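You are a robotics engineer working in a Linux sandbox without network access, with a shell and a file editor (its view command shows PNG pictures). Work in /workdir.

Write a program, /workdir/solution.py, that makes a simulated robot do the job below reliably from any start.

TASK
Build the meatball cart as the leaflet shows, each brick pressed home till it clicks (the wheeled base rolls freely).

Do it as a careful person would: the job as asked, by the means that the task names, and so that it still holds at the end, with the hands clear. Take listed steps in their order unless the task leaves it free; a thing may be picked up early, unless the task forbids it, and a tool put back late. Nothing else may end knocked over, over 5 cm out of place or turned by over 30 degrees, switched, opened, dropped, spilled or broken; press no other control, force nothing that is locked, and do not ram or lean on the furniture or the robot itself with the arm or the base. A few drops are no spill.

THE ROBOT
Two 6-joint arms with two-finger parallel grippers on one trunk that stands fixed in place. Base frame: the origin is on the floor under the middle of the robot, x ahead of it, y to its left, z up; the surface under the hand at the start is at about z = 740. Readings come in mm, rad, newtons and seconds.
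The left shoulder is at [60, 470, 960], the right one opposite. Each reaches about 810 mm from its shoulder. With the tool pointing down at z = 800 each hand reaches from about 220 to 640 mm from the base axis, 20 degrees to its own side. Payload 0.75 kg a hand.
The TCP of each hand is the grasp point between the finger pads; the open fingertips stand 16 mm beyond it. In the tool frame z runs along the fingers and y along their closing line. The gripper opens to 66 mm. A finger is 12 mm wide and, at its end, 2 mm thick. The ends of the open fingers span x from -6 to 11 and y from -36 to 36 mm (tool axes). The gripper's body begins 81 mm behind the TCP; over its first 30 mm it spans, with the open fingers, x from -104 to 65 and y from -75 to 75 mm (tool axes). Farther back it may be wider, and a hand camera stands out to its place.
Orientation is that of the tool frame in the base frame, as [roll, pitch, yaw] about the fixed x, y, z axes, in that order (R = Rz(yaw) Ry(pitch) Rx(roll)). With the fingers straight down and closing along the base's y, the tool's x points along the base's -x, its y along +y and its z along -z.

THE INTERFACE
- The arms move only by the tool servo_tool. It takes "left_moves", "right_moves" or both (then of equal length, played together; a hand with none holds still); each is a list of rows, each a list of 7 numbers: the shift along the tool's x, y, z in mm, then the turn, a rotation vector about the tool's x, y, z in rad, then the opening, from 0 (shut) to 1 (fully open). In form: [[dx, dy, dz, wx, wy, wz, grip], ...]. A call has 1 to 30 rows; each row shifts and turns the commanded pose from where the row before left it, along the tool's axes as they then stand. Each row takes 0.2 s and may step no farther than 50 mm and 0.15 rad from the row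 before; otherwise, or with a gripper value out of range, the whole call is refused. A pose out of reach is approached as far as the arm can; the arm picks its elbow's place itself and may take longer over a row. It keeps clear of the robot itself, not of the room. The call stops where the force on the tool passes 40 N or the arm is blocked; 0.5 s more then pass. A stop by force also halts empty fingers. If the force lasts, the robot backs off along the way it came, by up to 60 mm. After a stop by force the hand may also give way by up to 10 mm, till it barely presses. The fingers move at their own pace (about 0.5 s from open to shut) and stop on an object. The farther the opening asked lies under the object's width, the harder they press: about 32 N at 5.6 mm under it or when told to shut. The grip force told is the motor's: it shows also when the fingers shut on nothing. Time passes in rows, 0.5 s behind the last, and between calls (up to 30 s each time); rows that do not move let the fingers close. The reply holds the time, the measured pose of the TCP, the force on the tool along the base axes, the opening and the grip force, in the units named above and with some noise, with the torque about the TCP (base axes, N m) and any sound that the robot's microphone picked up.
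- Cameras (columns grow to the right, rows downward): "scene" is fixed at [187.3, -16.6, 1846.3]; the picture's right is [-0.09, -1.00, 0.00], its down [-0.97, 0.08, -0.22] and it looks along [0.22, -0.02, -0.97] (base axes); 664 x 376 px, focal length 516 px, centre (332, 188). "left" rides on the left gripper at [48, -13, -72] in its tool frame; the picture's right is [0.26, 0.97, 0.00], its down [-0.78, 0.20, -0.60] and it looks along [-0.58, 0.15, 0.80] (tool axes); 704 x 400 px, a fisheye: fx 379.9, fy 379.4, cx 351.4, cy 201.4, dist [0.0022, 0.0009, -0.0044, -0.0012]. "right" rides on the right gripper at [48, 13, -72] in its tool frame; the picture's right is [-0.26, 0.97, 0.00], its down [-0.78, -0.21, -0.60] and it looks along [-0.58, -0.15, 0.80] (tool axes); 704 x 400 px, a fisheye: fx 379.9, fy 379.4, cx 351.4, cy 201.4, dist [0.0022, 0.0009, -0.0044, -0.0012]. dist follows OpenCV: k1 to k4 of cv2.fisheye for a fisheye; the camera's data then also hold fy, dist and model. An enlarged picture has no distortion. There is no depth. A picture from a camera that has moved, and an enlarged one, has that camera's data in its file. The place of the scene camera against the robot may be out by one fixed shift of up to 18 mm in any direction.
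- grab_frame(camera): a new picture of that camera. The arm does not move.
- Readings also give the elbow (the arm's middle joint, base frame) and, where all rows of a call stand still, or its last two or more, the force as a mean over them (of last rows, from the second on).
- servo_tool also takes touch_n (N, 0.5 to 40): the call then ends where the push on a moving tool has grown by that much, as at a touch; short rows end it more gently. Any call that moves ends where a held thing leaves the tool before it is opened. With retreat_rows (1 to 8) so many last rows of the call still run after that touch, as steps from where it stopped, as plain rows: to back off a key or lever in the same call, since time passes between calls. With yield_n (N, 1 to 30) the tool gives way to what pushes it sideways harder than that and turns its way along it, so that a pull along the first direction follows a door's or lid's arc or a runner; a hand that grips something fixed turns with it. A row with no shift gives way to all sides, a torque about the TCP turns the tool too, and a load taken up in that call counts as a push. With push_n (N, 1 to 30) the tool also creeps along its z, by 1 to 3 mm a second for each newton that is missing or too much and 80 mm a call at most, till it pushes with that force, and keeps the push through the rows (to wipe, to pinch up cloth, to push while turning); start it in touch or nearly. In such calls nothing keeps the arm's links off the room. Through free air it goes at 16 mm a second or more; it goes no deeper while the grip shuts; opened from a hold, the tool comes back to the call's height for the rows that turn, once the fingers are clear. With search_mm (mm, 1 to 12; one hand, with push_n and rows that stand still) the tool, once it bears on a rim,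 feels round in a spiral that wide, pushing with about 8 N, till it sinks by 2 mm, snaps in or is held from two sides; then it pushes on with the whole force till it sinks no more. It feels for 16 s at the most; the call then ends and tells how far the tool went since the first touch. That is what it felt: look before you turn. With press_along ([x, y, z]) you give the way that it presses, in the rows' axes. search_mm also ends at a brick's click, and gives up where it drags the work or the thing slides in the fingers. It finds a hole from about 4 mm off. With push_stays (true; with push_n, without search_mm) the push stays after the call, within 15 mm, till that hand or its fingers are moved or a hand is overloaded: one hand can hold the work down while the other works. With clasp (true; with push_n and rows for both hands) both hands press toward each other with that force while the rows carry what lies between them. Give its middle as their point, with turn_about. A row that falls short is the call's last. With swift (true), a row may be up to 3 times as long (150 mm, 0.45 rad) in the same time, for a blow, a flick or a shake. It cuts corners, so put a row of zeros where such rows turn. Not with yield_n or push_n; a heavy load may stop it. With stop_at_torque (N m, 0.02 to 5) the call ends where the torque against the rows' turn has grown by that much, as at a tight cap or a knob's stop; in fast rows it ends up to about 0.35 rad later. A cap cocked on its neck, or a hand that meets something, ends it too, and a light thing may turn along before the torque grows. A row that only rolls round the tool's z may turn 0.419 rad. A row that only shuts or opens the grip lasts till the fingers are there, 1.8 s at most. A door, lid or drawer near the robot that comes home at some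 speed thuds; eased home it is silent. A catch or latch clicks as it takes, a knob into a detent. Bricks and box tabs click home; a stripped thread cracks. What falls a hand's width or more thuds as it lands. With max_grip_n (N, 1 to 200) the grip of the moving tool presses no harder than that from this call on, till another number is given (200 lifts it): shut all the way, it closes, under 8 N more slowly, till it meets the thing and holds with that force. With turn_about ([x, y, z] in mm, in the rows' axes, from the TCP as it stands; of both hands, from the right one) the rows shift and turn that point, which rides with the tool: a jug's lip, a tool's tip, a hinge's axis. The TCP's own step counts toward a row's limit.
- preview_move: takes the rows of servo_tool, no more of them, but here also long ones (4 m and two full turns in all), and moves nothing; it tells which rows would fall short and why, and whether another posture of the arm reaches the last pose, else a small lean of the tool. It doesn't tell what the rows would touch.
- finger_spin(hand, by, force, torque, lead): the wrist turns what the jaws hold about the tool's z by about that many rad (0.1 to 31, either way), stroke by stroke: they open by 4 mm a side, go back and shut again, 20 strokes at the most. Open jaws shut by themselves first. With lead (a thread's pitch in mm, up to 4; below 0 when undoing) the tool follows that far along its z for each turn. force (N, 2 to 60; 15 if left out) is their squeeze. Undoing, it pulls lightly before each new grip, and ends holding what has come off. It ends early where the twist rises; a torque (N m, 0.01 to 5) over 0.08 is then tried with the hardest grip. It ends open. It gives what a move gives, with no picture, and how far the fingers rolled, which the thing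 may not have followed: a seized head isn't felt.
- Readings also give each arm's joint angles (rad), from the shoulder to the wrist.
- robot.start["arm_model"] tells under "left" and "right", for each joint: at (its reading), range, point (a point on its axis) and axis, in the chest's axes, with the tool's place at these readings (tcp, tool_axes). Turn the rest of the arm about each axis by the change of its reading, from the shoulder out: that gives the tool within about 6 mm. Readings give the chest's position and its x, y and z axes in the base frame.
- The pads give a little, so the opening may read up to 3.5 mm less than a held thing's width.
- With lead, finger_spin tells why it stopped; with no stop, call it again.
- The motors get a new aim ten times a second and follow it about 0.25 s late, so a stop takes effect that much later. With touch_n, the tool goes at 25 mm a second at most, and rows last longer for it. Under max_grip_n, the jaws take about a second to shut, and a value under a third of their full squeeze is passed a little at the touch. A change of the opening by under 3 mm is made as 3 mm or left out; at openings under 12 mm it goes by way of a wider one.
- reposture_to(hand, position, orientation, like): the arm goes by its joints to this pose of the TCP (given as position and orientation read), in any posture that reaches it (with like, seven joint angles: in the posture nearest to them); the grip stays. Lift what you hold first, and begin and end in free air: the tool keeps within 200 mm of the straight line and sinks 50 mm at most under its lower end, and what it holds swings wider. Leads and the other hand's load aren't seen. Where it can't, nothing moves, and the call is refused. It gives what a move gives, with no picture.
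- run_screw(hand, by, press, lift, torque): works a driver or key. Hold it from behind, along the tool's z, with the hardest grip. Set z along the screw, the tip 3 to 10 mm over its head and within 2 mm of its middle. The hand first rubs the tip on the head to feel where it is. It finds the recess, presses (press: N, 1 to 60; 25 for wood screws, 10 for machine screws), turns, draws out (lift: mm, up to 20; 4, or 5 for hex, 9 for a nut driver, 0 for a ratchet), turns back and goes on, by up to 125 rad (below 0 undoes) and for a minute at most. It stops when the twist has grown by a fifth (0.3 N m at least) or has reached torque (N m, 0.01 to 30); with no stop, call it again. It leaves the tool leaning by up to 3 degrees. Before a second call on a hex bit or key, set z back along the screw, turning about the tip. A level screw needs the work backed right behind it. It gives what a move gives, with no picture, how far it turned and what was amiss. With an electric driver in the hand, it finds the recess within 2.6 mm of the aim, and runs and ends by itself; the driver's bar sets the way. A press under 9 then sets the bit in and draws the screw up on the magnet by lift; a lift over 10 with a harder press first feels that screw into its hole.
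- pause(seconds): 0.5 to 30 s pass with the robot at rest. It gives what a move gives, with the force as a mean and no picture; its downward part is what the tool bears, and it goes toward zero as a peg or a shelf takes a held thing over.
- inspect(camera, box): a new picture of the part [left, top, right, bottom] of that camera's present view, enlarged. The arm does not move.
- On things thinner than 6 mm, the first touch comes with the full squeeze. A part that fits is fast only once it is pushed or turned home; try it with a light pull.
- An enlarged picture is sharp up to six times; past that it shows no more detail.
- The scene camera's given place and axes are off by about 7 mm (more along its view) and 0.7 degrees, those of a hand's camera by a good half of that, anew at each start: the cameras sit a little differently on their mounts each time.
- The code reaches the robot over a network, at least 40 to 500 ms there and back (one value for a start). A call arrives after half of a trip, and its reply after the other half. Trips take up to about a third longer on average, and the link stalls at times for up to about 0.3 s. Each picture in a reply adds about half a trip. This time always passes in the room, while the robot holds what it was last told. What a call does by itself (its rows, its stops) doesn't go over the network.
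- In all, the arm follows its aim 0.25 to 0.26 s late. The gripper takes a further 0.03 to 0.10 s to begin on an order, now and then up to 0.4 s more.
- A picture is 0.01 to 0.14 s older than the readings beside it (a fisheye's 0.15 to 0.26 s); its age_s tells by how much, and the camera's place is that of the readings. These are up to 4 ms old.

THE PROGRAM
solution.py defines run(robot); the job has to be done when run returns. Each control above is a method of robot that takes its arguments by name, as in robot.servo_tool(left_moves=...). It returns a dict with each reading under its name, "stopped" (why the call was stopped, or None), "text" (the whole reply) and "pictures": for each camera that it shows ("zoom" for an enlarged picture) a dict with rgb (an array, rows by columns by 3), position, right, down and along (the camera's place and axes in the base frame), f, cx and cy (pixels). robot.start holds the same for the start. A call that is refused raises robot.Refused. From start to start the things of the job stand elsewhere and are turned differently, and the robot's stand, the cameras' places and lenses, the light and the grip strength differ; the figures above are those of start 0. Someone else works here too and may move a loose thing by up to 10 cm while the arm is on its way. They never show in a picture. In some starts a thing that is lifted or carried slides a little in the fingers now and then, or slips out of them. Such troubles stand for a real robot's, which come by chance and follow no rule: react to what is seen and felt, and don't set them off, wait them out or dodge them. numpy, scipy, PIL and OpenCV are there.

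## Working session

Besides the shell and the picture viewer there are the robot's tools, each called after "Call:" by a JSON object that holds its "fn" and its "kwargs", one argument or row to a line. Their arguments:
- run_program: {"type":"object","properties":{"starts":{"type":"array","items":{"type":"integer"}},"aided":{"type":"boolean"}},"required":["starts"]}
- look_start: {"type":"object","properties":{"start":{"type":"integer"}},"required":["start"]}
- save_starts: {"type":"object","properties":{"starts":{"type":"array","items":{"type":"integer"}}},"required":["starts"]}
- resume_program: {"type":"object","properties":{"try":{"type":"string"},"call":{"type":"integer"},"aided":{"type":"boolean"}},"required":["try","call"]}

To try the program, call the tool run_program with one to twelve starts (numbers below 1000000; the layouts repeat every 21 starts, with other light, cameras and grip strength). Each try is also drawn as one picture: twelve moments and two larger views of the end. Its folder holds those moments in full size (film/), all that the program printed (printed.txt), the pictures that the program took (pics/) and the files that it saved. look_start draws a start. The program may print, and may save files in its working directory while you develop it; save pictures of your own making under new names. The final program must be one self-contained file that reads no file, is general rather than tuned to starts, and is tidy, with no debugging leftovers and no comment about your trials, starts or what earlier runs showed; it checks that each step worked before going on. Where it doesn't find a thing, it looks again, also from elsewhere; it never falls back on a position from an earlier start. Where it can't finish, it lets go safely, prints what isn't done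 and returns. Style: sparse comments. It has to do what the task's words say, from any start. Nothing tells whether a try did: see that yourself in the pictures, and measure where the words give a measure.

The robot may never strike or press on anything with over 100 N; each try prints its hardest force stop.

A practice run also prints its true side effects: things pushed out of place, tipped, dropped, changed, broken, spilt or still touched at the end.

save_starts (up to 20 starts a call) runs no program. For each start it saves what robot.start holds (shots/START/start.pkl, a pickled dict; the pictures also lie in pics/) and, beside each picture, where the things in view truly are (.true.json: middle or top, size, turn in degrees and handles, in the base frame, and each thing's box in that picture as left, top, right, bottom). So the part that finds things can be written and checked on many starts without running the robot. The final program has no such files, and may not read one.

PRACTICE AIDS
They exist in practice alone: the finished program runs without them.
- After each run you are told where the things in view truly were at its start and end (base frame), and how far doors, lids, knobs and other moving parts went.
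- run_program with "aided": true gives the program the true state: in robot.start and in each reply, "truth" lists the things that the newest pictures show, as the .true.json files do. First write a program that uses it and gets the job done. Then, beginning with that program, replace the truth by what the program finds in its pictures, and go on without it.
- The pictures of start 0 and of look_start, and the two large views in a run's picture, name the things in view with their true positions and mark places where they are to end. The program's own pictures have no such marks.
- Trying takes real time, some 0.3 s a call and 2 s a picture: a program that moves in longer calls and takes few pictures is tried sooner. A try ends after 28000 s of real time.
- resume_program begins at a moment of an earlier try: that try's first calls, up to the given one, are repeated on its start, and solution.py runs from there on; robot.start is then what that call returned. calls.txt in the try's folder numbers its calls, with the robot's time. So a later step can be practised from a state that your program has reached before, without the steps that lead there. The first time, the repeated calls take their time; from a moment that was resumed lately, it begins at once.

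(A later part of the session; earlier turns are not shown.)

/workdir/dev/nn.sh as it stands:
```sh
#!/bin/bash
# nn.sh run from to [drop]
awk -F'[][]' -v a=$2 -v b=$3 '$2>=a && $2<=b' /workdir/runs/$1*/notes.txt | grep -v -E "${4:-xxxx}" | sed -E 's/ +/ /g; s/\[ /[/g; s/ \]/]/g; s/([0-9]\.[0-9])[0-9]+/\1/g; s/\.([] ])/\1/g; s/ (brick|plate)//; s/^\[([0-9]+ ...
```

```bash
cd /workdir && sed -n 1,330p src/9_job.py
```

```text
# ---------------------------------------------------------------- the job

def lookouts(radius, tilt, azimuths):
    return [(azimuth, radius, 1050, 0, tilt, 0) for azimuth in azimuths]


# For the left arm; the right one's are mirrored.
PARK = (0.3, 333, 1050, 0, 0.44, 0)
SURVEY = lookouts(333, 0.44, (0.3, -0.12, -0.54, -0.92, -1.25)) + lookouts(450, 0.3, (-0.85, -0.5, -0.1))
SECOND_LOOKS = lookouts(280, 0.5, (0.1, -0.33, -0.73, -1.1)) + lookouts(430, 0.35, (-1.05, -0.68, -0.3, 0.15))


def thumb_spots(kind, place):
    """Where a part on the cart can be pressed without tipping the cart over an axle."""
    offsets = {WINDOW: (), SLOPE: (-14,), ROOF: (0, -43, 43)}.get(kind, (0,))
    return [apply(place, (x, 0, kind.height)).clip((-43, -99, 0), (43, 99, 999)) for x in offsets]


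class Stuck(Exception):
    """The job cannot go on."""


class Seat:
    """A held part's place on the cart, with the neighbours that it has to slide down."""

    def __init__(self, hand, cart, place):
        self.hand, self.cart, self.place, self.kind = hand, cart, place, hand.load
        self.hold, self.clicks = hand.hold, hand.clicks
        blocks = np.array([block for block in cart.kind.blocks if block[6] > place[2, 3] + STUD_H + 1]).reshape(-1, 7)
        foot = apply(place, self.kind.shape.points[self.kind.shape.kinds == FOOT])
        self.gate, self.aside = STUD_H, np.zeros(3)
        for way in (EX, -EX, EY, -EY):
            met = block_gaps(foot - 2 * way, blocks).min(0) < 0
            if met.any():
                self.gate = max(self.gate, blocks[met, 6].max() - place[2, 3])
                self.aside += way
        self.slot = self.gate > 10 and not self.aside.any()
        # Beside one neighbour the part comes in at a slant and rolls the cart a little, which lines the two up.
        radial = unit((cart.pose[:3, 3] - hand.arm.shoulder) * (1, 1, 0))
        self.slant = 0.35 * radial * np.sign(radial @ cart.pose[:3, :3] @ self.aside)
        self.hover = 12.0 if self.aside[0] else (self.gate if self.gate < 10 else STUD_H) + 2.8
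        # The windows stand outside the axles, where a hard push tips the cart.
        self.light_push = min(8 + 2.6 * self.kind.nx * self.kind.ny, 13 if self.kind is WINDOW else 29 if self.kind.height > PLATE else 22)
        self.hard_push = 24 if self.kind is WINDOW else 36

    @property
    def clicked(self):
        return self.hand.clicks > self.clicks

    def over(self, height):
        """The fingertips' pose that holds the part so high on the way to its place."""
        way = EZ * height + self.slant * (np.clip(height, 2, self.gate + 12) - STUD_H)
        return shift(*way) @ self.cart.pose @ shift(*self.aside * (-1.5, -0.1, 0)) @ self.place @ inv(self.hand.hold)

    def offset(self):
        """The part's shift and turn from its place, in the cart's axes."""
        return gap_between(self.place, inv(self.cart.pose) @ self.hand.tips @ self.hand.hold)

    def measure(self, pic, height, support):
        """The part's offset as one picture shows it, sought at about that height over its place."""
        held, grid = self.hand.fingers @ self.hand.hold, np.arange(-4.5, 4.6, 1.5)
        T = held @ inv(shift(z=height) @ self.place)
        poses = T @ pose_grid(list(itertools.product(grid, grid, (-1.5, 0, 1.5))), [EZ * 0])
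        fit = search(pic, self.cart.kind.shape, T, poses, self.hand.blockers(pic), spread(3, 3, 2, 0.015, 0.015, 0.03))
        note("  seen", gap_between(self.place, inv(fit.T) @ held) * DEG, round(fit.support, 2), round(fit.count))  # dbg
        return gap_between(self.place, inv(fit.T) @ held) if fit.support > support else np.full(6, np.inf)

    def roll_along(self):
        """A cart that the part bears on has followed the hand."""
        self.cart.pose = self.cart.pose @ shift(self.offset()[0])


class Job:
    def __init__(self, robot):
        self.hands = [Hand(robot, side) for side in ("left", "right")]
        self.scene = Scene(self.hands)
        self.planner = Planner(self.scene)
        self.built = 0  # how many of the leaflet's parts are on the cart
        self.despaired = set()  # kinds that a search has not found

    @property
    def loose(self):
        """How many of the parts on the cart have still to click."""
        return self.built - sum(hand.clicks - hand.pops for hand in self.hands)

    def set_built(self, cart, count):
        self.built, cart.kind = count, cart_with(count)
        self.scene.stock = [cart.kind] + STOCK[count + 1:]

    def lookout(self, hand, place):
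        return hand.arm.from_polar(np.array(place) * (hand.outward, 1, 1, 1, 1, 1))

    def steady(self, hand):
        if hand.adrift:
            hand.glide(shift(z=35) @ hand.tips)
            hand.anchor()

    def travel(self, hand, goal, still=0):
        """Goes to a pose over whatever is in between; the other hand makes room first."""
        self.steady(hand)
        way = self.scene.route(hand, goal, 14)
        path = [X for v, w in zip(way, way[1:]) if np.abs((v - w) * (300, 1, 1, 100, 100, 100)).max() > 0.5
                for X in eased(lambda t: hand.arm.from_polar(v + (w - v) * t), 35 if hand.load else 45)] or [goal]
        other = self.hands[hand is self.hands[0]]
        if min(apart(X, other.tips) for X in path) < 340 and apart(other.tips, self.lookout(other, PARK)) > 30:
            self.park(other)
        hand.follow(path, still)

    def park(self, hand):
        self.steady(hand)
        way = self.scene.route(hand, self.lookout(hand, PARK), 14)
        hand.follow([X for v, w in zip(way, way[1:]) if np.abs(v - w).max() > 0.01
                     for X in eased(lambda t: hand.arm.from_polar(v + (w - v) * t), 45)])

    def survey(self):
        shots = []
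        for hand in self.hands:
            hand.grip = OPEN
            hand.anchor()
            self.park(hand)
        for hand in self.hands:
            pics = []
            for place in SURVEY:
                self.travel(hand, self.lookout(hand, place), still=2)
                pics.append(hand.picture())
            hand.find_fingers(pics)
            shots += [(hand, pic) for pic in pics]
        trace("shots", shots)  # dbg
        self.scene.learn(shots)
        return True

    def look(self, hand, focus=None, pic=None, **search):
        fits = self.scene.study(hand, pic or hand.inspect(), focus, **search)
        note("  look", focus.kind.name if focus else "", (round(fits[focus].support, 2), round(fits[focus].count)) if focus in fits else "not seen" if focus else "")  # dbg
        return focus in fits

    def vantage(self, hand, point, distance, roll=0.0):
        """A pose from which the hand's camera sees a point, or None."""
        camera, azimuth = inv(hand.fingers), np.arctan2(*(point - hand.arm.shoulder)[1::-1])
        for tilt in (0.35, 0.15, 0.55, -0.05, -0.25):
            R = rot(EZ * azimuth) @ rot(EY * tilt) @ DOWN @ rot(EZ * roll)
            X = pose(R, point - R @ apply(camera, (0, -0.1 * distance, distance)))
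            if hand.arm.reaches(X) and self.scene.clearance(apply(X, hand.outline()), self.scene.blocks()) > 20:
                return X

    def glance(self, point, roll, **search):
        """Looks at a point with the nearer hand."""
        for hand in sorted(self.hands, key=lambda hand: np.linalg.norm(point - hand.arm.shoulder)):
            X = self.vantage(hand, point, 240, roll)
            if X is not None:
                hand.grip = OPEN
                self.travel(hand, X, still=2)
                self.look(hand, **search)
                return

    def confirm(self, part):
        """Looks from other sides for a part that did not show, and forgets it if it still does not."""
        for roll in (0.0, 1.2, -1.2):
            if part in self.scene.parts and part.unseen:
                self.glance(part.pose[:3, 3], roll, focus=part)
        if part in self.scene.parts and part.unseen:
            self.scene.remove(part)

    def search(self, kind):
        """Looks for a missing part round where it was last, then over the whole table."""
        scene = self.scene
        if kind in scene.last_seen:
            middle = level(scene.last_seen[kind])[:3, 3] + 20 * EZ
            ring = [(middle + 110 * way, 0.0) for way in circle(5)]
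            for point, roll in [(middle, 0.0), (middle, 1.3), (middle, -1.3), *ring]:
                if kind in scene.missing():
                    self.glance(point, roll, sought=kind, around=point)
        for place, hand in itertools.product(SECOND_LOOKS + SURVEY, self.hands):
            if kind in scene.missing():
                self.travel(hand, self.lookout(hand, place), still=2)
                self.look(hand, sought=kind)
        if kind in scene.missing():
            self.despaired.add(kind)

    def locate(self, *needed):
        """Accounts for all parts. Returns those of the kinds needed."""
        scene = self.scene
        for part in list(scene.parts):
            self.confirm(part)
        for kind in scene.missing():
            if kind not in self.despaired or kind in needed and not scene.of_kind(kind):
                self.search(kind)
        for kind in needed:
            if not scene.of_kind(kind):
                raise Stuck(f"the {kind.name} is nowhere to be seen")
        return [scene.of_kind(kind) for kind in needed]

    def rise_over(self, part, X):
        """How far to lift the hand from a part, so that its camera sees the part well."""
        return max(TABLE + 55 - X[2, 3], part.blocks[:, 6].max() + 7 - X[2, 3], 24)

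    def pick(self, move):
        hand, part, grasp, planned = move.hand, move.part, move.grasp, move.part.pose
        note("pick", part.kind.name, hand.side, part.pose[:2, 3].round(), "cost", round(move.cost), "tilt", grasp.tilt, "off", grasp.offset, "z", grasp.pose[2, 3].round(1), "open", move.opening, "STUDS" * grasp.on_studs, "ASTRAY" * int(part.astray))  # dbg
        hand.grip = move.opening
        part.misses.append(planned @ grasp.pose)
        self.travel(hand, shift(z=self.rise_over(part, planned @ grasp.pose)) @ planned @ grasp.pose, still=2)
        if not self.look(hand, part):
            raise Trouble(f"the {part.kind.name} was not where it had been")
        if apart(planned, part.pose) > 15 or self.planner.take(hand, part, grasp).cost >= NO_WAY:
            raise Trouble(f"the {part.kind.name} needs another grip")
        self.straddle(hand, part, grasp)
        part.unseen = True
        hand.close_on(part.kind, part.pose, grasp)
        self.scene.remove(part)
        note("  shut", hand.opening, hand.reply[hand.side + "_grip_force"])  # dbg
        hand.glide(shift(z=20) @ hand.tips, still=1)
        self.look(hand)

    def straddle(self, hand, part, grasp):
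        """Lowers the open fingers round a part."""
        gap, X = (hand.grip - grasp.width) / 2, part.pose @ grasp.pose
        up, corner = unit(EZ - X[2, 1] * X[:3, 1]), 5 * abs(X[2, 0])
        upright = pose(X[:3, :3].T @ np.c_[np.cross(X[:3, 1], up), X[:3, 1], up])
        above = max(((apply(part.pose, part.kind.corners) - X[:3, 3]) @ up).max() + 3 + corner / 2, 5)
        grounded = int(grasp.on_studs or X[2, 3] < TABLE + 1 + corner)
        near = (0.8, 0.8, 1.5) if grasp.on_studs else (1.5, 0.25 + 0.2 * gap, 1.5)

        def goal(height, across=0.0):
            return shift(*up * (height - grounded)) @ part.pose @ grasp.pose @ shift(0, across)

        for across in (0, 0, 0.8, -0.8, 1.6, -1.6):
            if gap < 4 or hand.tips[2, 3] < goal(above)[2, 3]:
                hand.glide(goal(above), still=1)
                if not self.look(hand, part):
                    break
                hand.settle(goal(above, across), near, upright)
                hand.sink(goal(0, across))
            else:
                hand.glide(goal(0), 8, still=1)
            for n in range(5):
                x, y, z = (inv(goal(0, across) @ upright) @ hand.tips @ upright)[:3, 3]
                note("  at", np.array([x, y, z]), hand.force.round())  # dbg
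                if z > 3.5 and (hand.force[2] > 7 or n or gap < 4):
                    break
                if abs(x) < 1.5 + n / 2 and abs(y) < 2.5 and -1 - n / 4 - grounded < z < 1.8 + n / 4:
                    return
                hand.retrim(0.7, shift(z=z * (hand.force[2] > 8)) @ goal(0, across))
                hand.sink(goal(0, across), 8)
        raise Trouble(f"the fingers do not get round the {part.kind.name}")

    def release(self, hand, gap, rise):
        hand.load = None
        hand.relax()
        hand.set_grip(min(hand.grasp.width + 2 * min(gap, hand.grasp.gaps[0]), OPEN))
        hand.glide(shift(z=rise) @ hand.tips, 8, still=1)

    def put_down(self, hand, W):
        kind = hand.load
        note("put", kind.name, W[:2, 3].round(), round(tilt_of(W), 2))  # dbg
        self.travel(hand, shift(z=25) @ W @ inv(hand.hold), still=2)
        hand.refit(hand.picture())
        self.look(hand, pic=hand.pic)
        if self.scene.clearance(apply(W, np.vstack([kind.sole, kind.bulk[0]])), self.scene.blocks()) < 3:
            raise Trouble(f"the place for the {kind.name} is taken")
        hand.glide(shift(z=-2) @ W @ inv(hand.hold), 8)
        part = self.scene.add(kind, hand.tips @ hand.hold)
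        note("  down", gap_between(hand.tips @ hand.hold, W) * DEG, hand.force)  # dbg
        if tilt_of(W) > 0.1:
            part.pose = settled(kind, hand.tips @ hand.hold)
        part.unseen = True
        self.release(hand, 3.5, self.rise_over(part, hand.tips))
        self.look(hand, part)

    def watch(self, seat, pic=None):
        if not self.look(seat.hand, seat.cart, pic):
            raise Trouble("the cart is not where it was")
        if np.linalg.norm(gap_between(seat.hold, seat.hand.hold)[3:]) > 0.1:
            raise Trouble(f"the {seat.kind.name} has turned in the fingers")

    def thread(self, seat):
        """Lowers a part past the tall neighbours that stand close to its place."""
        hand = seat.hand
        for _ in range(10):
            hand.settle(seat.over(seat.gate + 3), np.array([0.5, 0.6, 1.4]) + np.abs(seat.aside), hand.hold, slant=seat.slant)
            hand.sink(seat.over(seat.gate - 5))
            self.scene.loosen(seat.cart, 2)
            self.watch(seat)
            note("  thread", seat.offset() * DEG, hand.force.round())  # dbg
            if seat.offset()[2] < seat.gate - 2.5 and np.linalg.norm(seat.offset()[3:5]) < 0.035:
                return
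            hand.glide(seat.over(seat.gate + 7), 8, still=1)
            self.watch(seat)
        raise Trouble(f"the {seat.kind.name} does not pass its neighbours")

    def land(self, seat):
        """Sets a part on its studs and presses. Tells whether it has gone onto them; if not, it is lifted again."""
        hand, hops, rise = (seat.hand, 2, 4) if seat.slot else (seat.hand, 6, 10)
        hand.settle(seat.over(seat.hover), (0.6, 0.6, 1.3), hand.hold, hops, rise, seat.slant)
        if seat.offset()[2] > seat.gate - 3 > seat.hover:  # it has come down on a neighbour
            hand.glide(seat.over(seat.gate + 7), 8, still=1)
            self.watch(seat)
            return False
        hand.sink(seat.over(0.5))
        first = seat.offset(), hand.force  # dbg
        if not seat.clicked:
            hand.bear(seat.light_push, seat.over(-2)[2, 3])
        note("  land", first[0][:3], first[1][2], "->", seat.offset()[:3], hand.force[2], "CLICK" * seat.clicked)  # dbg
        seat.roll_along()
        if seat.clicked:
            return True
        offset = seat.measure(hand.inspect(), 3.5, 0.45)
        if np.hypot(*offset[:2]) < (1.3 if offset[2] < 2.4 else 0.45) and offset[2] < 4 or seat.clicked:
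            return True
        hand.relax()
        hand.glide(seat.over(seat.hover + 4), 8, still=1)
        offset = seat.measure(hand.inspect(), 3.5, 0.6)
        if np.hypot(*offset[:2]) < 0.8 and offset[2] < STUD_H < seat.offset()[2] - 3:  # the cart has come up with it
            hand.glide(seat.over(0.5), 5, still=1)
            return True
        self.scene.loosen(seat.cart, 3)
        self.watch(seat, hand.pic)
        return False

    def engage(self, seat):
        """Brings a held part onto its studs."""
        hand = seat.hand
        self.travel(hand, seat.over(seat.cart.kind.height + STUD_H + 14 - seat.place[2, 3]), still=2)
        self.watch(seat)
        hand.glide(seat.over(seat.gate + 4), 8, still=1)
        self.watch(seat)
        for _ in range(16):
            X = seat.over(0)
```

```bash
cd /workdir && sed -n 331,560p src/9_job.py
```

```text
            if not hand.arm.reaches(X) or self.planner.room(X, hand.grasp.width + 2, self.scene.blocks()) < 0.3:
                raise Trouble(f"the {seat.kind.name} cannot be pressed on as it is held")
            if seat.offset()[2] > seat.gate - 2 > 10:
                self.thread(seat)
            if self.land(seat):
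                return
        raise Trouble(f"the {seat.kind.name} does not find its studs")

    def press(self, seat):
        """Presses till the part clicks, and then a little harder, so that it is right home."""
        hand = seat.hand
        if not seat.clicked:
            hand.bear(seat.hard_push, seat.over(-1.5)[2, 3])
            note("  hard", seat.offset()[:3], hand.force[2], "CLICK" * seat.clicked)  # dbg
        if seat.clicked and hand.holding:
            hand.bear(min(hand.force[2] + 4 * min(seat.kind.ny, 2), seat.hard_push, 30), seat.over(-4)[2, 3])
            note("  home", seat.offset()[:3], hand.force[2])  # dbg
        if hand.holding:
            seat.roll_along()

    def thumb(self, hand, cart, spot, blow):
        """Presses on a spot of the cart with the shut fingertips; the last push is harder by a blow (N)."""
        T, clicks = self.planner.thumb_pose(hand, cart, spot), hand.clicks
        if T is None or cart.unseen:
            return
        hand.grip = 0.0
        self.travel(hand, shift(z=STUD_H + 20) @ cart.pose @ T, still=3)
        hand.settle(shift(z=STUD_H + 7) @ cart.pose @ T, (1.2, 1.2, 2))
        hand.sink(cart.pose @ T)
        floor = (cart.pose @ T)[2, 3] - 4
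        hand.bear(38, floor)
        if hand.clicks > clicks:
            hand.bear(hand.force[2] + 6, floor)
        elif hand.force[2] > 20 and blow:
            hand.lean(blow)
        note("  thumb", spot, gap_between(cart.pose @ T, hand.tips)[:3], hand.force, "CLICK" * (hand.clicks - clicks))  # dbg
        hand.relax()
        hand.glide(shift(z=25) @ hand.tips, 8, still=1)
        self.scene.loosen(cart, 3)
        self.look(hand, cart)

    def secure(self, hand, cart, near):
        """Presses on the cart's parts, the nearest to a place first, till all that came loose have clicked again."""
        spots = [spot for _, kind, place in LEAFLET[:self.built] for spot in thumb_spots(kind, place)]
        for spot in sorted(spots, key=lambda spot: np.linalg.norm(spot - near[:3, 3])):
            if self.loose > 0:
                self.confirm(cart)
                self.thumb(hand, cart, spot, 0)

    def roll_back(self, seat):
        """Rolls a cart that has strayed back to its site, by the part just pressed on."""
        way = (inv(seat.cart.pose) @ self.planner.site)[0, 3]
        if abs(way) > 18:
            note("  roll back", way)  # dbg
            with contextlib.suppress(Trouble):
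                seat.hand.relax()
                seat.hand.glide(seat.cart.pose @ shift(way) @ inv(seat.cart.pose) @ seat.hand.tips, 4, still=1)
            seat.roll_along()

    def mount(self, hand, cart, place):
        seat, pops = Seat(hand, cart, place), hand.pops
        note("mount", seat.kind.name, "gate", round(seat.gate, 1), seat.aside, "roll", hand.arm.joints(seat.over(0))[5].round(2))  # dbg
        checkpoint(self, locals())  # dbg
        try:
            self.engage(seat)
        except Trouble:
            if not seat.clicked:
                raise
        self.press(seat)
        if seat.clicked and hand.holding and seat.kind.ny > 1:
            self.roll_back(seat)
        self.set_built(cart, self.built + 1)
        self.scene.loosen(cart, 3)
        with contextlib.suppress(Trouble):
            self.release(hand, 2, 30)
            self.look(hand, cart)
        for blow, spot in itertools.product((8, 15, 22), thumb_spots(seat.kind, place)):
            if not seat.clicked or seat.kind is COUNTER and blow == 8:
                with contextlib.suppress(Trouble):
                    self.thumb(hand, cart, spot, blow * (not seat.clicked))
        if not seat.clicked:
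            self.set_built(cart, self.built - 1)
            part = self.scene.add(seat.kind, cart.pose @ place)
            part.pose, part.unseen = shift(z=3) @ cart.pose @ place, True
            raise Trouble(f"the {seat.kind.name} did not click")
        if hand.pops > pops:
            self.secure(hand, cart, place)

    def shift_part(self, move):
        if not move:
            raise Trouble("there is no way to take a part")
        self.pick(move)
        self.put_down(move.hand, move.goal)

    def clearing(self, W, depth):
        """A move for a part that has fallen, or that lies deeper than that in the berth of a cart at W."""
        parts, inside = self.planner.in_the_way(W[None, :3, 3])
        order = sorted(zip(parts, inside[0]), key=lambda pair: -pair[1] - pair[0].pose[2, 3])
        return next(filter(None, (self.planner.rescue(part) for part, by in order
                                  if (part.astray or by > depth) and len(part.misses) < 4)), None)

    def set_up(self):
        """Brings the base to a place where one hand can reach all of it."""
        (base, *_), = self.locate(BASE)
        move = self.planner.choose_site(base)
        first = self.clearing(move.goal, 0) if move else self.planner.rescue(base) or self.planner.way_for(base)
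        self.shift_part(first or move)
        return not first

    def add(self, count):
        """Does the next thing towards a cart with that many parts on. Tells whether it has them."""
        if self.built >= count:
            return True
        planner, (_, kind, place) = self.planner, LEAFLET[self.built]
        (cart, *_), parts = self.locate(self.scene.stock[0], kind)
        move = self.clearing(cart.pose, 20)
        if move:
            return self.shift_part(move)
        for hand in sorted(self.hands, key=lambda hand: hand is not planner.builder):
            if seatings := planner.seatings(hand, cart, kind, place):
                planner.builder = hand
                break
        else:
            raise Stuck("the cart is out of reach")
        move = best(planner.direct(hand, part, seatings) for part in parts)
        if move:
            self.pick(move)
            self.mount(hand, cart, move.goal)
            return True

        def judge(part, W):
            return min(25.0, planner.direct(hand, part, seatings, W).cost - seatings[0][0].cost - seatings[0][1])

        move = best(planner.transfer(part, functools.partial(judge, part)) for part in parts)
        self.shift_part(move or best(map(planner.way_for, parts)))

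    def check(self):
        """Looks the cart over, and presses again if a part is still loose."""
        (cart, *_), = self.locate(self.scene.stock[0])
        self.secure(self.planner.builder, cart, shift(z=cart.kind.height))
        return True

    def stow(self, hand):
        """Sets a held part down on the nearest free spot, or else where it was taken."""
        part = Part(hand.load, level(hand.tips @ hand.hold))
        move = self.planner.rescue(part, [Move(0.0, hand, part, Grasp(inv(hand.hold), hand.grasp.width), None)])
        self.put_down(hand, move.goal if move else self.scene.last_seen[hand.load])

    def recover(self):
        """Gets both hands empty and into free air."""
        for hand in self.hands:
            if hand.load and not hand.holding:
                note("LOST", hand.load.name, hand.opening, hand.tips[:3, 3])  # dbg
                self.scene.last_seen[hand.load], hand.load = hand.tips, None
            if hand.grip == 0 and not hand.load:
                hand.set_grip(min(hand.opening + 6, OPEN))
            if hand.tips[2, 3] < TABLE + 50:
                hand.glide(shift(z=45) @ hand.tips)
            if hand.load:
                self.stow(hand)

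    def persist(self, action, *args):
        """Repeats an action till it says that it is done, with a fresh start after each trouble."""
        troubled, reason = False, "too many tries"
        for _ in range(20):
            try:
                if troubled:
                    self.recover()
                troubled = False
                if action(*args):
                    return
            except (Trouble, ValueError, cv2.error) as trouble:
                note("TROUBLE", trouble)  # dbg
                if not isinstance(trouble, Trouble): import traceback; note("BUG", traceback.format_exc())  # dbg
                troubled, reason = True, trouble
        raise Stuck(reason)

    def build(self):
        self.persist(self.survey)
        note("missing", [kind.name for kind in self.scene.missing()])  # dbg
        self.persist(self.set_up)
        self.assemble()

    def assemble(self):
        for count in range(self.built + 1, len(LEAFLET) + 1):
            checkpoint(self)  # dbg
            self.persist(self.add, count)
            note("DONE", count - 1, STOCK[count].name, "loose", self.loose, "cpu", round(time.process_time()))  # dbg
        self.persist(self.check)

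    def retire(self):
        """Lets go of everything and takes both hands away."""
        self.recover()
        for hand in self.hands:
            self.park(hand)
        return True

    def report(self):
        for step, kind, _ in LEAFLET[self.built:]:
            print(f"Not done: the {kind.name} of step {step}.")
        if self.loose > 0:
            print(f"Not done: {self.loose} of the parts came loose and did not click again.")
        elif self.built == len(LEAFLET):
            print("The cart is built, and every part has clicked.")


def run(robot):
    job = Job(robot)
    try:
        job.build()
    except Stuck as reason:
        print(f"Stopping: {reason}.")
    try:
        job.persist(job.retire)
    except Stuck as reason:
        print(f"Not done: the hands are not clear, as {reason}.")
    job.report()
```

```bash
cd /workdir && cat src/3_vision.py src/4_find.py
```

```text
# ---------------------------------------------------------------- fitting shapes to pictures

WEIGHT = np.array([1.0, 1.0, 0.35, 0.35])
CONTRAST = 0.022


class Picture:
    """An enlarged, undistorted picture; T is the camera's pose as the robot reads it."""

    def __init__(self, data):
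        self.rgb = np.ascontiguousarray(data["rgb"], np.uint8)
        self.f, self.centre = data["f"], np.array([data["cx"], data["cy"]]) - 0.5
        self.size = np.array(self.rgb.shape[1::-1])
        u, _, v = np.linalg.svd(np.column_stack([data["right"], data["down"], data["along"]]))
        self.T = pose(u @ v, data["position"])

    def project(self, points):
        return points[..., :2] / np.maximum(points[..., 2:], 1.0) * self.f + self.centre

    def rays(self, pixels):
        xy = (np.asarray(pixels, float) - self.centre) / self.f
        return np.concatenate([xy, np.ones_like(xy[..., :1])], -1)

    def inside(self, pixels, margin=0):
        return ((pixels > margin) & (pixels < self.size - 1 - margin)).all(-1)

    @functools.lru_cache(maxsize=3)
    def slopes(self, blur):
        """Gradients of the colours along columns and rows, as a share of the brightness nearby."""
        image = cv2.GaussianBlur(self.rgb.astype(np.float32), (0, 0), blur)
        level = cv2.blur(cv2.dilate(image, np.ones((9, 9))), (3, 3)) + 15
        return [cv2.Sobel(image, -1, *d, scale=blur / 8) / level for d in ((1, 0), (0, 1))]

    def response(self, pixels, normals, holes, blur):
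        """Edge strength across the normals; a stud's hole counts only if it is dark inside."""
        where = np.ascontiguousarray(pixels, np.float32)
        gx, gy = (cv2.remap(g, where, None, cv2.INTER_LINEAR) for g in self.slopes(blur))
        n = normals.astype(np.float32)
        across = gx * n[..., :1] + gy * n[..., 1:]
        along = gy * n[..., :1] - gx * n[..., 1:]
        size = np.sqrt(np.einsum("...i,...i", across, across) / 3)
        stray = np.sqrt(np.einsum("...i,...i", along, along) / 3)
        return np.maximum(size - 0.7 * stray, 0) * np.where(holes & (across @ np.ones(3, np.float32) < 0), 0, 1)


def edge_normals(points, tangents):
    d = tangents[..., :2] * points[..., 2:] - points[..., :2] * tangents[..., 2:]
    return unit(np.stack([-d[..., 1], d[..., 0]], -1))


def visible_edges(pic, shape, T, blockers=()):
    """Edge samples of a shape at pose T (camera frame) that nothing covers."""
    points, tangents, kinds = shape.edges(inv(T)[:3, 3])
    cam = apply(T, points)
    keep = (cam[:, 2] > 20) & pic.inside(pic.project(cam), 3)
    keep &= np.linalg.norm(np.cross(unit(cam), tangents @ T[:3, :3].T), axis=1) > 0.15
    for other, at in blockers:
        back = inv(at)
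        keep[keep] = ~other.hides(back[:3, 3], apply(back, cam[keep]), 0.6)
    return points[keep], tangents[keep], kinds[keep]


def score_poses(pic, edges, poses, blur):
    """How well the edge samples meet the picture's edges, for each of many poses."""
    pick = np.flatnonzero(edges[2] <= HOLE)
    pick = pick[np.unique(np.linspace(0, len(pick) - 1, 130).astype(int))]
    points, tangents, kinds = (a[pick] for a in edges)
    scores = []
    for chunk in np.array_split(np.asarray(poses, np.float32), len(poses) // 1500 + 1):
        turn = chunk[:, :3, :3].transpose(0, 2, 1)
        cam = points.astype(np.float32) @ turn + chunk[:, None, :3, 3]
        r = pic.response(pic.project(cam), edge_normals(cam, tangents.astype(np.float32) @ turn), kinds == HOLE, blur)
        scores.append((r / (r + 2 * CONTRAST)).mean(1))
    return np.concatenate(scores)


class Fit:
    """A pose in the camera's frame, the share and number of edge samples that it meets, and its covariance."""

    def __init__(self, T, support=0.0, count=0, samples=0, cover=np.eye(6) * 1e4):
        self.T, self.support, self.count, self.samples, self.cover = T, support, count, samples, cover


def refine(pic, shape, T, blockers, prior, doubt):
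    """Moves the shape onto the edges nearby. doubt is the covariance of the prior pose, in the shape's axes."""
    stiff = np.linalg.inv(doubt)
    for reach in (2.0, 1.3, 0.8, 0.5):
        if reach in (2.0, 0.8):
            points, tangents, kinds = visible_edges(pic, shape, T, blockers)
        if len(points) < 12:
            return Fit(T)
        cam = apply(T, points)
        scale = pic.f / np.median(cam[:, 2])
        width = max(2.5, reach * scale)
        steps = np.linspace(-width, width, 2 * int(min(width * 1.5, 14)) + 1)
        pixels, normals = pic.project(cam), edge_normals(cam, tangents @ T[:3, :3].T)
        r = pic.response(pixels[:, None] + normals[:, None] * steps[:, None], normals[:, None],
                         (kinds == HOLE)[:, None], 1.6 if width > 8 else 1.0)
        low, mid, high = r[:, :-2], r[:, 1:-1], r[:, 2:]
        strength = np.where((mid > low) & (mid >= high), mid ** 2 / (mid ** 2 + CONTRAST ** 2), 0)
        peak = ((high - low) / (4 * mid - 2 * low - 2 * high + 1e-9)).clip(-1, 1)
        offsets = steps[1:-1] + (steps[1] - steps[0]) * peak
        rank = strength * np.sqrt(mid)
        rows = np.arange(len(points))
        for soft in (0.7, 0.5, 0.35, 0.25):
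            tolerance = max(0.8, soft * width)
            cam = apply(T, points)
            miss = offsets - ((pic.project(cam) - pixels) * normals).sum(1)[:, None]
            best = (rank / (1 + (miss / tolerance) ** 2)).argmax(1)
            miss, sure = miss[rows, best], strength[rows, best]
            weight = WEIGHT[kinds] * sure / (1 + (miss / tolerance) ** 2) ** 2 / 4
            lever = np.c_[normals, -(normals * cam[:, :2]).sum(1) / cam[:, 2]] * (pic.f / cam[:, 2:]) @ T[:3, :3]
            A = np.c_[lever, np.cross(points, lever)]
            H = A.T @ (A * weight[:, None]) + stiff
            T = T @ from_twist(np.linalg.solve(H, A.T @ (weight * miss) - stiff @ twist(inv(prior) @ T)))
    main = kinds <= HOLE
    met = (sure * (np.abs(miss) < max(1.0, 0.25 * scale)))[main].sum()
    refine.detail = points, kinds, miss, sure, lever  # dbg
    return Fit(T, met / max(main.sum(), 1), met, len(points), np.linalg.inv(H))


def pose_grid(shifts, turns):
    poses = np.array([pose(rot(turn)) for turn in turns])[:, None].repeat(len(shifts), 1)
    poses[..., :3, 3] = shifts
    return poses.reshape(-1, 4, 4)


def search(pic, shape, T, poses, blockers, doubt, tries=2):
    """Refines the best few of many poses near T."""
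    edges = visible_edges(pic, shape, T, blockers)
    if (edges[2] <= HOLE).sum() < 20:
        return Fit(T)
    scores = score_poses(pic, edges, poses, 3.0 if pic.f / np.linalg.norm(T[:3, 3]) > 2.6 else 1.6)
    fits = []
    for _ in range(tries):
        start = poses[scores.argmax()]
        fits.append(refine(pic, shape, start, blockers, start, doubt))
        scores[np.linalg.norm((poses - start)[:, :3, [0, 3]] * (15, 1), axis=(1, 2)) < 3] = 0
    return max(fits, key=lambda fit: fit.support)


def spread(*sigmas):
    return np.diag(np.square(sigmas, dtype=float))


# ---------------------------------------------------------------- finding parts on the table

TABLE = 740.0
SHRINK = 2

# Ranges of log(R/G), log(B/G) and log G, taken against the table's wood.
COLOURS = {
    "wood": ((-0.13, 0.24), (-0.24, 0.17), (-1.1, 0.4)),
    "yellow": ((-0.08, 0.42), (-9, -0.26), (-1.4, 0.6)),
    "green": ((-9, -0.17), (-9, 0.1), (-1.4, 0.7)),
    "orange": ((0.26, 1.15), (-9, 0.05), (-1.5, 0.4)),
    "red": ((0.3, 9), (-0.3, 0.8), (-3.5, 0.2)),
    "brown": ((0.05, 0.9), (-0.5, 0.5), (-3.5, -0.7)),
    "blue": ((-9, -0.05), (0.68, 9), (-3.5, 0.5)),
    "white": ((-0.42, 0.02), (0.17, 0.75), (-0.55, 9)),
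    "grey": ((-0.42, 0.02), (0.17, 0.75), (-1.4, 0.3)),
    "dark": ((-0.42, 0.1), (0.1, 0.8), (-9, -0.4)),
}


def swell(mask, by):
    disc = cv2.getStructuringElement(cv2.MORPH_ELLIPSE, (2 * abs(by) + 1,) * 2)
    return (cv2.dilate if by > 0 else cv2.erode)(mask.astype(np.uint8), disc) > 0


def blobs(mask):
    count, labels = cv2.connectedComponents(mask.astype(np.uint8))
    return (labels == n for n in range(1, count))


def share(mask, within):
    return mask[within].mean() if within.any() else 0.0


def silhouette(pic, solids, T):
    """The shrunken picture's pixels that convex solids cover."""
    mask = np.zeros(pic.size[::-1] // SHRINK, np.uint8)
    for corners in solids:
        cam = apply(T, corners)
        if cam[:, 2].min() > -20 and cam[:, 2].max() > 20:
            pixels = ((pic.project(cam) + 0.5) / SHRINK - 0.5).clip(-1500, 1500)
            cv2.fillConvexPoly(mask, cv2.convexHull((pixels * 16).astype(np.int32)), 1, shift=4)
    return mask > 0


class View:
    """A picture sorted into colours, with its camera's true pose; slack is the doubt about that, in rad."""

    def __init__(self, pic, camera, slack, blockers, heading):
        self.pic, self.camera, self.slack, self.blockers = pic, camera, slack, blockers
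        self.heading = heading  # of the cart, whose two ends look much alike
        self.covered = np.zeros(pic.size[::-1] // SHRINK, bool)
        for shape, T in blockers:
            self.covered |= swell(silhouette(pic, shape.solids(), T), 3)
        self.taken = np.zeros_like(self.covered)
        rgb = cv2.resize(pic.rgb, pic.size // SHRINK, interpolation=cv2.INTER_AREA).astype(np.float32) + 8
        r, g, b = rgb.transpose(2, 0, 1)
        rough = (g > 0.72 * r) & (g < 0.95 * r) & (b > 0.35 * r) & (b < 0.68 * r) & (r > 110) & ~self.covered
        logs = np.log(rgb / (np.median(rgb[rough], 0) if rough.mean() > 0.03 else (200, 160, 104)))
        self.tones = np.stack([logs[..., 0] - logs[..., 1], logs[..., 2] - logs[..., 1], logs[..., 1]], -1)
        self.colour = {name: ~self.covered & (cv2.inRange(self.tones, *np.array(box, float).T.copy()) > 0)
                       for name, box in COLOURS.items()}
        self.colour["any"] = ~self.covered & ~self.colour["wood"]
        busy = cv2.blur(np.abs(logs[..., 1] - cv2.GaussianBlur(logs[..., 1], (0, 0), 1.5)), (5, 5))
        self.wood = self.colour["wood"] & (busy < 0.045)

    def mask_out(self, mask):
        self.covered |= mask
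        for pixels in (self.wood, *self.colour.values()):
            pixels &= ~mask

    def on_plane(self, cells, z):
        """Where the rays through pixels of the shrunken picture meet a level plane."""
        rays = self.pic.rays((np.asarray(cells) + 0.5) * SHRINK - 0.5) @ self.camera[:3, :3].T
        return self.camera[:3, 3] + rays * ((z - self.camera[2, 3]) / np.minimum(rays[..., 2], -0.05))[..., None]

    def ground(self):
        return self.on_plane(np.indices(self.covered.shape)[::-1].transpose(1, 2, 0), TABLE)

    def cover(self, kind, W):
        return silhouette(self.pic, kind.bulk, inv(self.camera) @ W)

    def hiding(self, parts):
        return self.blockers + [(part.kind.shape, inv(self.camera) @ part.pose) for part in parts]

    def guesses(self, kind, blob, taken):
        """Poses on the table whose outline suits a blob of colour, the best first."""
        cells = np.argwhere(blob)[:, ::-1]
        middle = self.on_plane(cells.mean(0), TABLE + kind.height / 2)
        evidence = np.where(self.covered | taken, 0, np.where(self.wood, -0.7, self.colour[kind.colour]))
        evidence, found = evidence.astype(np.float32), []
        steps = 1 if kind.form == "round" else int(kind.period * np.hypot(*kind.half) / 5)
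        for yaw in self.heading + (np.arange(steps) / steps - 0.5) * kind.period:
            inner = self.cover(kind, flat(*middle[:2], TABLE, yaw))
            if not 0.3 * inner.sum() < len(cells) < 12 * inner.sum():
                return []
            x, y, w, h = cv2.boundingRect(swell(inner, 4).astype(np.uint8))
            inner = inner[y:y + h, x:x + w]
            stamp = np.where(inner, 1.0, np.where(swell(inner, 1), 0, np.where(swell(inner, 4), -0.25, 0)))
            (x0, y0), (x1, y1) = cells.min(0) - (w // 2, h // 2), cells.max(0) + (w // 2, h // 2)
            field = cv2.copyMakeBorder(evidence, h, h + 1, w, w + 1, cv2.BORDER_CONSTANT)
            field = field[y0 + h:y1 + h + 2, x0 + w:x1 + w + 2]
            score = cv2.matchTemplate(field, (stamp / inner.sum()).astype(np.float32), cv2.TM_CCORR)
            _, best, _, at = cv2.minMaxLoc(score)
            place = self.on_plane(cells.mean(0) + at + (x0 - x, y0 - y), TABLE + kind.height / 2)
            found.append((best, flat(*place[:2], TABLE, yaw)))
        found.sort(key=lambda f: -f[0])
        return [W for score, W in found[:4] if score > max(0.45, found[0][0] - 0.12)]

    def fit(self, kind, W, span, turns, taken, tries=1, others=()):
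        """Searches round a pose on the table for a part's edges, and judges the fit by its colours too."""
        T = inv(self.camera) @ W
        towards = inv(T)[:3, 3] - EZ * kind.height
        grid = np.arange(-span, span + 0.1, 1.5)
        depths = (-self.slack, 0, self.slack) if self.slack > 0.015 else (0,)
        poses = T @ pose_grid([(x, y, 0) + towards * z for x in grid for y in grid for z in depths], np.outer(turns, EZ))
        lift = np.linalg.norm(towards) * self.slack + 0.5
        doubt = spread(9, 9, lift, self.slack, self.slack, 0.15)
        fit = search(self.pic, kind.shape, T, poses, self.hiding(others), doubt, tries)
        fit.kind, fit.pose, fit.mask = kind, self.camera @ fit.T, silhouette(self.pic, kind.bulk, fit.T)
        clear = ~self.covered & ~taken
        inside, ring = swell(fit.mask, -1) & clear, swell(fit.mask, 5) & ~swell(fit.mask, 2) & clear
        fit.share = fit.samples / max(len(kind.shape.edges(inv(fit.T)[:3, 3])[0]), 1)
        spill = 0 if kind.colour == "any" else share(self.colour[kind.colour], ring)
        fit.match = (min(1, 0.4 + share(self.colour[kind.colour], inside)) * min(1, 1.3 - spill)
                     * np.exp(-((fit.pose[2, 3] - TABLE) / (3 * lift + 8)) ** 2))
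        fit.quality = fit.support * fit.match * min(1, 0.3 + fit.share)
        if kind.colour in ("white", "grey") and inside.any():
            light = np.tanh(5 * np.percentile(self.tones[inside, 2], 70))
            fit.quality *= 0.85 + 0.15 * (light if kind.colour == "white" else -light)
        return fit

    def detect(self, kinds):
        """The parts that stand upright on the table, apart from those already taken."""
        found = []
        for colour in dict.fromkeys(kind.colour for kind in kinds):
            for blob in blobs(swell(swell(swell(self.colour[colour] & ~self.taken, 1), -3), 2)):
                near = swell(blob, 6) & ~swell(blob, 2) & ~self.covered
                taken = self.taken
                while (blob & ~taken).sum() > 40 and share(self.colour["wood"], near) > 0.25:
                    fits = [self.fit(kind, W, 3.0, kind.turns, taken) for kind in kinds if kind.colour == colour
                            for W in self.guesses(kind, blob & ~taken, taken)]
                    fits = [fit for fit in fits if fit.quality > 0.42 and (fit.mask & blob & ~taken).sum() > 30]
                    if not fits:
                        break
                    found += fits
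                    taken = taken | swell(max(fits, key=merit).mask, 2)
        kept = []
        for fit in sorted(found, key=merit, reverse=True):
            fit.votes = {}
            first = next((other for other in kept if share(other.mask, fit.mask) > 0.4), fit)
            if first is fit:
                kept.append(fit)
            if share(fit.mask, first.mask) > 0.6:
                first.votes.setdefault(fit.kind, fit.quality ** 2)
        return kept

    def fit_freely(self, kind, W, others):
        """Fits a part that may lie any way up, and on other parts."""
        T, grid = inv(self.camera) @ W, np.arange(-4.5, 4.6, 1.5)
        poses = inv(self.camera) @ pose_grid(list(itertools.product(grid, grid, (-3, 0, 3))), [EZ * 0]) @ W
        fit = search(self.pic, kind.shape.lying(W), T, poses, self.hiding(others), spread(3, 3, 3, 0.12, 0.12, 0.12))
        fit.kind, fit.pose, fit.mask = kind, self.camera @ fit.T, silhouette(self.pic, kind.bulk, fit.T)
        body = apply(fit.pose, np.vstack([kind.sole + EZ * z for z in (0.5, min(3.8, kind.height), kind.height * (kind is not SLOPE))]))
        sunk = max([TABLE - body[:, 2].min()] + [-block_gaps(body, part.blocks).min() for part in others])
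        inside, ring = swell(fit.mask, -1) & ~self.covered, swell(fit.mask, 5) & ~swell(fit.mask, 2) & ~self.covered
        fit.match = min(1, 0.2 + share(self.colour[kind.colour], inside)) * min(1, 1.3 - share(self.colour[kind.colour], ring & ~self.taken))
        fit.quality = fit.support * fit.match * min(1, fit.count / 35) * np.clip(2.5 - sunk / 2, 0, 1)
        return fit

    def seek(self, kind, middle, others):
        """Searches round a point for a part that has fallen, trying every way in which it could have come to rest."""
        steps = np.arange(-125, 125.1, 1.25)
        field = np.stack(np.meshgrid(steps + middle[0], steps + middle[1], [0.0], indexing="ij"), -1).reshape(-1, 3)
        floor = np.full(len(field), TABLE)
        for block in [block for part in others for block in part.blocks if block[3] > STUD_R]:
            floor = np.where(block_gaps(field, block[None])[:, 0] < 0, np.maximum(floor, block[6] + STUD_H / 2), floor)
        field, floor = (field + np.outer(floor, EZ)).reshape(len(steps), -1, 3), floor.reshape(len(steps), -1)
        leans = np.array(list(itertools.product(np.arange(-5, 6) * 0.15, repeat=2)))
        tilts = np.array([pose(rot(unit(np.array([b, -a, 0])) * np.arctan(np.hypot(a, b)))) for a, b in leans])
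        own = swell(self.colour[kind.colour], 2) & ~self.covered
        starts, spots = [], field[::2, ::2].reshape(-1, 3)
        for rest in [np.eye(4), kind.resting(DOWN), *kind.sides()]:
            size = apply(rest, kind.corners).max(0)
            sole = np.array(list(itertools.product(*(np.linspace(-h, h, int(h / 5) + 2) for h in size[:2] - 1.5), [0])))
            pixels = self.pic.project(apply(inv(self.camera), spots + EZ * size[2] * 0.7))
            column, row = (pixels // SHRINK).astype(int).clip(0, np.array(own.shape[::-1]) - 1).T
            here = spots[own[row, column] & self.pic.inside(pixels)] * (1, 1, 0)
            period = kind.period if abs(rest[2, 2]) > 0.5 else 2 * np.pi
            for yaw in np.arange(0, period, 3 / np.hypot(*size[:2])) if len(here) else ():
                feet = apply(flat(0, 0, 0, yaw), sole)
                cells = np.round(((here[:, None] + feet)[..., :2] - field[0, 0, :2]) / 1.25).astype(int).clip(0, len(steps) - 1)
                heights = (floor[cells[..., 0], cells[..., 1]][:, None].astype(np.float32) - (leans @ feet[:, :2].T).astype(np.float32)).max(2)
                poses = tilts[(heights + 3 * np.hypot(*leans.T)).argmin(1)] @ flat(0, 0, 0, yaw) @ rest
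                poses[:, :3, 3] += here + np.outer(heights.min(1), EZ)
                like = flat(*np.median(here, 0)[:2], TABLE + 20, yaw) @ rest
                points, tangents, kinds = kind.shape.lying(like).edges(apply(inv(like), self.camera[:3, 3]))
                scores = score_poses(self.pic, (points, tangents, kinds), inv(self.camera) @ poses, 3.0)
                starts += [(scores[n] * (kinds <= HOLE).sum() ** 0.15, poses[n]) for n in np.argsort(-scores)[:1]]
        starts.sort(key=lambda start: -start[0])
        return max((self.fit_freely(kind, W, others) for _, W in starts[:30]), key=merit, default=None)


def merit(fit):
    return fit.quality * fit.count ** 0.25
```

```bash
cd /workdir && ls runs | tail -12 && dev/nn.sh 027_start6 500 575 "look|held|found|  at " 
```

```text
025_start4
025_start5
025_start6
025_start7
025_start8
026_start8
027_start1
027_start10
027_start4
027_start6
027_start7
027_start9
507 heard click
507 land [-2.2 -0.1 2.7] 6.2 -> [-1.0 -0.2 -0.2] 12.3 CLICK
509 home [-0.4 -0.4 -0.2] 23.6
513 DONE 7 black 2x2 loose 0 cpu 77
513 pick white round left [392 -102] cost 10 tilt -0.6 off 0 z 6.2 open 45.6 
519 shut 30.3 27.9
521 put white round [420 210] 0.0
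525 down [-1.4 2.9 -0.5 0.3 0.5 0.4] [-10.5 8.4 7.6]
529 pick white round left [421 205] cost 1 tilt -0.0 off 0 z 9.7 open 45.6 
533 shut 30.0 27.6
535 mount white round gate 4.3 [0 0 0] roll 0.0
544 land [-1.3 -0.3 3.0] 9.8 -> [-0.4 -0.6 0.2] 18.8 
545 seen [2.3 -1.0 3.0 -0.6 -1.0 0.1] 0.4 242
548 seen [2.3 -1.1 3.0 -0.5 -0.9 -0.0] 0.4 241
548 weak 0.1 1.0 98
548 TROUBLE the cart is not where it was
548 put white round [420 210] 0.0
549 heard click
550 SLID [0.0 0.0 -3.9 -0.4 4.1 1.0]
551 TROUBLE stopped in row 8 (left hand): the force on the tool passed its limit at 45 N (the readings are from after the sto
551 put white round [420 210] 0.0
554 TROUBLE stopped in row 7 (left hand): the force on the tool passed its limit at 43 N (the readings are from after the sto
554 put white round [420 210] 0.0
557 TROUBLE stopped in row 7 (left hand): the force on the tool passed its limit at 44 N (the readings are from after the sto
557 put white round [420 210] 0.0
560 TROUBLE stopped in row 7 (left hand): the force on the tool passed its limit at 41 N (the readings are from after the sto
560 put white round [420 210] 0.0
563 TROUBLE stopped in row 7 (left hand): the force on the tool passed its limit at 42 N (the readings are from after the sto
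563 put white round [420 210] 0.0
566 heard pop
566 TROUBLE stopped in row 7 (left hand): the force on the tool passed its limit at 40 N (the readings are from after the sto
566 put white round [420 210] 0.0
569 heard click
569 TROUBLE stopped in row 7 (left hand): the force on the tool passed its limit at 41 N (the readings are from after the sto
569 put white round [420 210] 0.0
572 heard pop, click, pop
572 TROUBLE stopped in row 7 (left hand): the force on the tool passed its limit at 40 N (the readings are from after the sto
572 put white round [420 210] 0.0
573 heard click
575 heard pop
575 TROUBLE stopped in row 7 (left hand): the force on the tool passed its limit at 40 N (the readings are from after the sto
575 put white round [420 210] 0.0
```

```bash
cd /workdir && dev/nn.sh 027_start6 535 552 && cat dev/rep.py && python3 dev/rep.py 027_start6 536 552 left; cat dev/show.py; python3 dev/show.py 027_start6 539,545,548,550 o
```

```text
535 held 0.7 67 [-0.1 0.1 -0.3 -0.2 -0.2 0.0] | slid 0.7 
535 look 
535 mount white round gate 4.3 [0 0 0] roll 0.0
537 held 0.8 73 [-0.1 0.1 -0.4 -0.3 -0.2 -0.1] | slid 0.8 
537 look cart (0.8, 367)
539 held 0.8 72 [-0.1 0.1 -0.4 -0.3 -0.2 -0.2] | slid 0.8 
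539 look cart (0.8, 409)
544 land [-1.3 -0.3 3.0] 9.8 -> [-0.4 -0.6 0.2] 18.8 
545 held 0.7 67 [-0.2 0.1 -0.3 -0.3 0.5 -0.0] | slid 0.7 
545 seen [2.3 -1.0 3.0 -0.6 -1.0 0.1] 0.4 242
548 held 0.7 65 [-0.2 0.1 -0.3 -0.2 0.4 0.1] | slid 0.7 
548 seen [2.3 -1.1 3.0 -0.5 -0.9 -0.0] 0.4 241
548 weak 0.1 1.0 98
548 look cart not seen
548 TROUBLE the cart is not where it was
548 put white round [420 210] 0.0
549 heard click
550 held 0.2 21 [-0.0 0.1 -0.0 0.2 0.1 -4.0] | slid 0.7 [0.0 0.0 -3.9 -0.4 4.1 1.0]
550 SLID [0.0 0.0 -3.9 -0.4 4.1 1.0]
550 look 
551 TROUBLE stopped in row 8 (left hand): the force on the tool passed its limit at 45 N (the readings are from after the sto
551 put white round [420 210] 0.0
import sys
exec(open('/workdir/dev/load.py').read())
TR=load_trace(sorted(glob.glob(f'/workdir/runs/{sys.argv[1]}*'))[0]);a,b=int(sys.argv[2]),int(sys.argv[3]);s=sys.argv[4]
for t in TR:
    if t[0]=='reply' and a<=t[1]<=b:
        r=t[3];print(t[1],round(r['time'],1),r[s+'_position'],r[s+'_contact_force'],r[s+'_opening'],r[s+'_grip_force'],r['stopped'] or '',r.get('heard') or '',*( [r[s+'_joint angles']] if len(sys.argv)>5 else []))
536 1007.8 [449.9, 391.5, 861.1] [12.7, -2.5, -2.9] 30.0 28.4  
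538 1010.4 [449.7, 392.9, 831.2] [1.8, -0.5, 3.1] 30.0 28.0  
540 1013.3 [449.3, 393.5, 830.2] [1.3, -0.1, 4.5] 30.0 27.7  
541 1015.6 [449.3, 393.2, 830.0] [1.9, -1.2, 4.6] 30.0 27.8  
542 1017.0 [450.2, 393.3, 826.1] [0.7, 0.1, 9.8] 30.0 27.6  
543 1018.1 [449.2, 393.3, 823.3] [-0.8, 0.7, 12.3] 30.0 28.2  
544 1019.3 [449.3, 393.4, 823.3] [2.9, -1.5, 18.8] 30.0 28.6  
546 1020.7 [449.2, 393.1, 822.9] [6.0, -1.0, -1.4] 30.0 27.9  
547 1022.5 [448.3, 393.8, 834.8] [10.6, -1.6, -5.7] 30.0 28.1  
549 1028.1 [433.8, 221.8, 818.8] [-3.0, 6.8, 37.0] 30.3 27.7  click
551 1031.3 [445.9, 221.7, 812.5] [0.1, -0.8, -1.3] 30.9 28.1 stopped in row 8 (left hand): the force on the tool passed its limit at 45 N (the readings are from after the stop); the commanded pose is now the measured one 
552 1033.1 [447.1, 220.1, 853.5] [1.0, -1.0, -8.8] 30.6 27.5  
# show.py run calls [o=overlay] [z=zoom on focus]
import sys
exec(open('/workdir/dev/load.py').read())
ims=[];opt=sys.argv[-1] if not sys.argv[-1][0].isdigit() else '';args=sys.argv[1:-1] if opt else sys.argv[1:]
for run,calls in zip(args[::2],args[1::2]):
  run=sorted(glob.glob(f'/workdir/runs/{run}*'))[0];TR=load_trace(run)
  for c in map(int,calls.split(',')):
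    pic=load_pic(run,c);T=[t for t in TR if t[0]=='track' and t[2]==c]
    items=[(kind_of(t[3]).shape,t[4]) for t in T]+[(kind_of(t[3]).shape,t[4]) for t in TR if t[0]=='held' and t[2]==c]
    sc=2 if 'z' in opt else 1
    im=overlay(pic,items if 'o' in opt else [],sc)
    if 'g' in opt: im=(255*(im/255.)**.6).astype(np.uint8)
    if 'z' in opt:
        f=[(kind_of(t[3]),t[4]) for t in TR if t[0]=='held' and t[2]==c]+[(kind_of(t[3]),t[4]) for t in T if t[9]]
        u,v=(pic.project(apply(f[0][1],[0,0,f[0][0].height/2]))*2).clip(250,1408-250).astype(int) if f else (704,704);im=im[v-250:v+250,u-250:u+250].copy()
    if 's' in opt: im=cv2.resize(im,None,fx=.7,fy=.7,interpolation=cv2.INTER_AREA)
    cv2.putText(im,str(c),(5,25),0,.9,(255,255,0),2);ims.append(im)
sheet(ims,'/tmp/s.png',min(len(ims),4 if ('z' in opt or 's' in opt) else 3))
```

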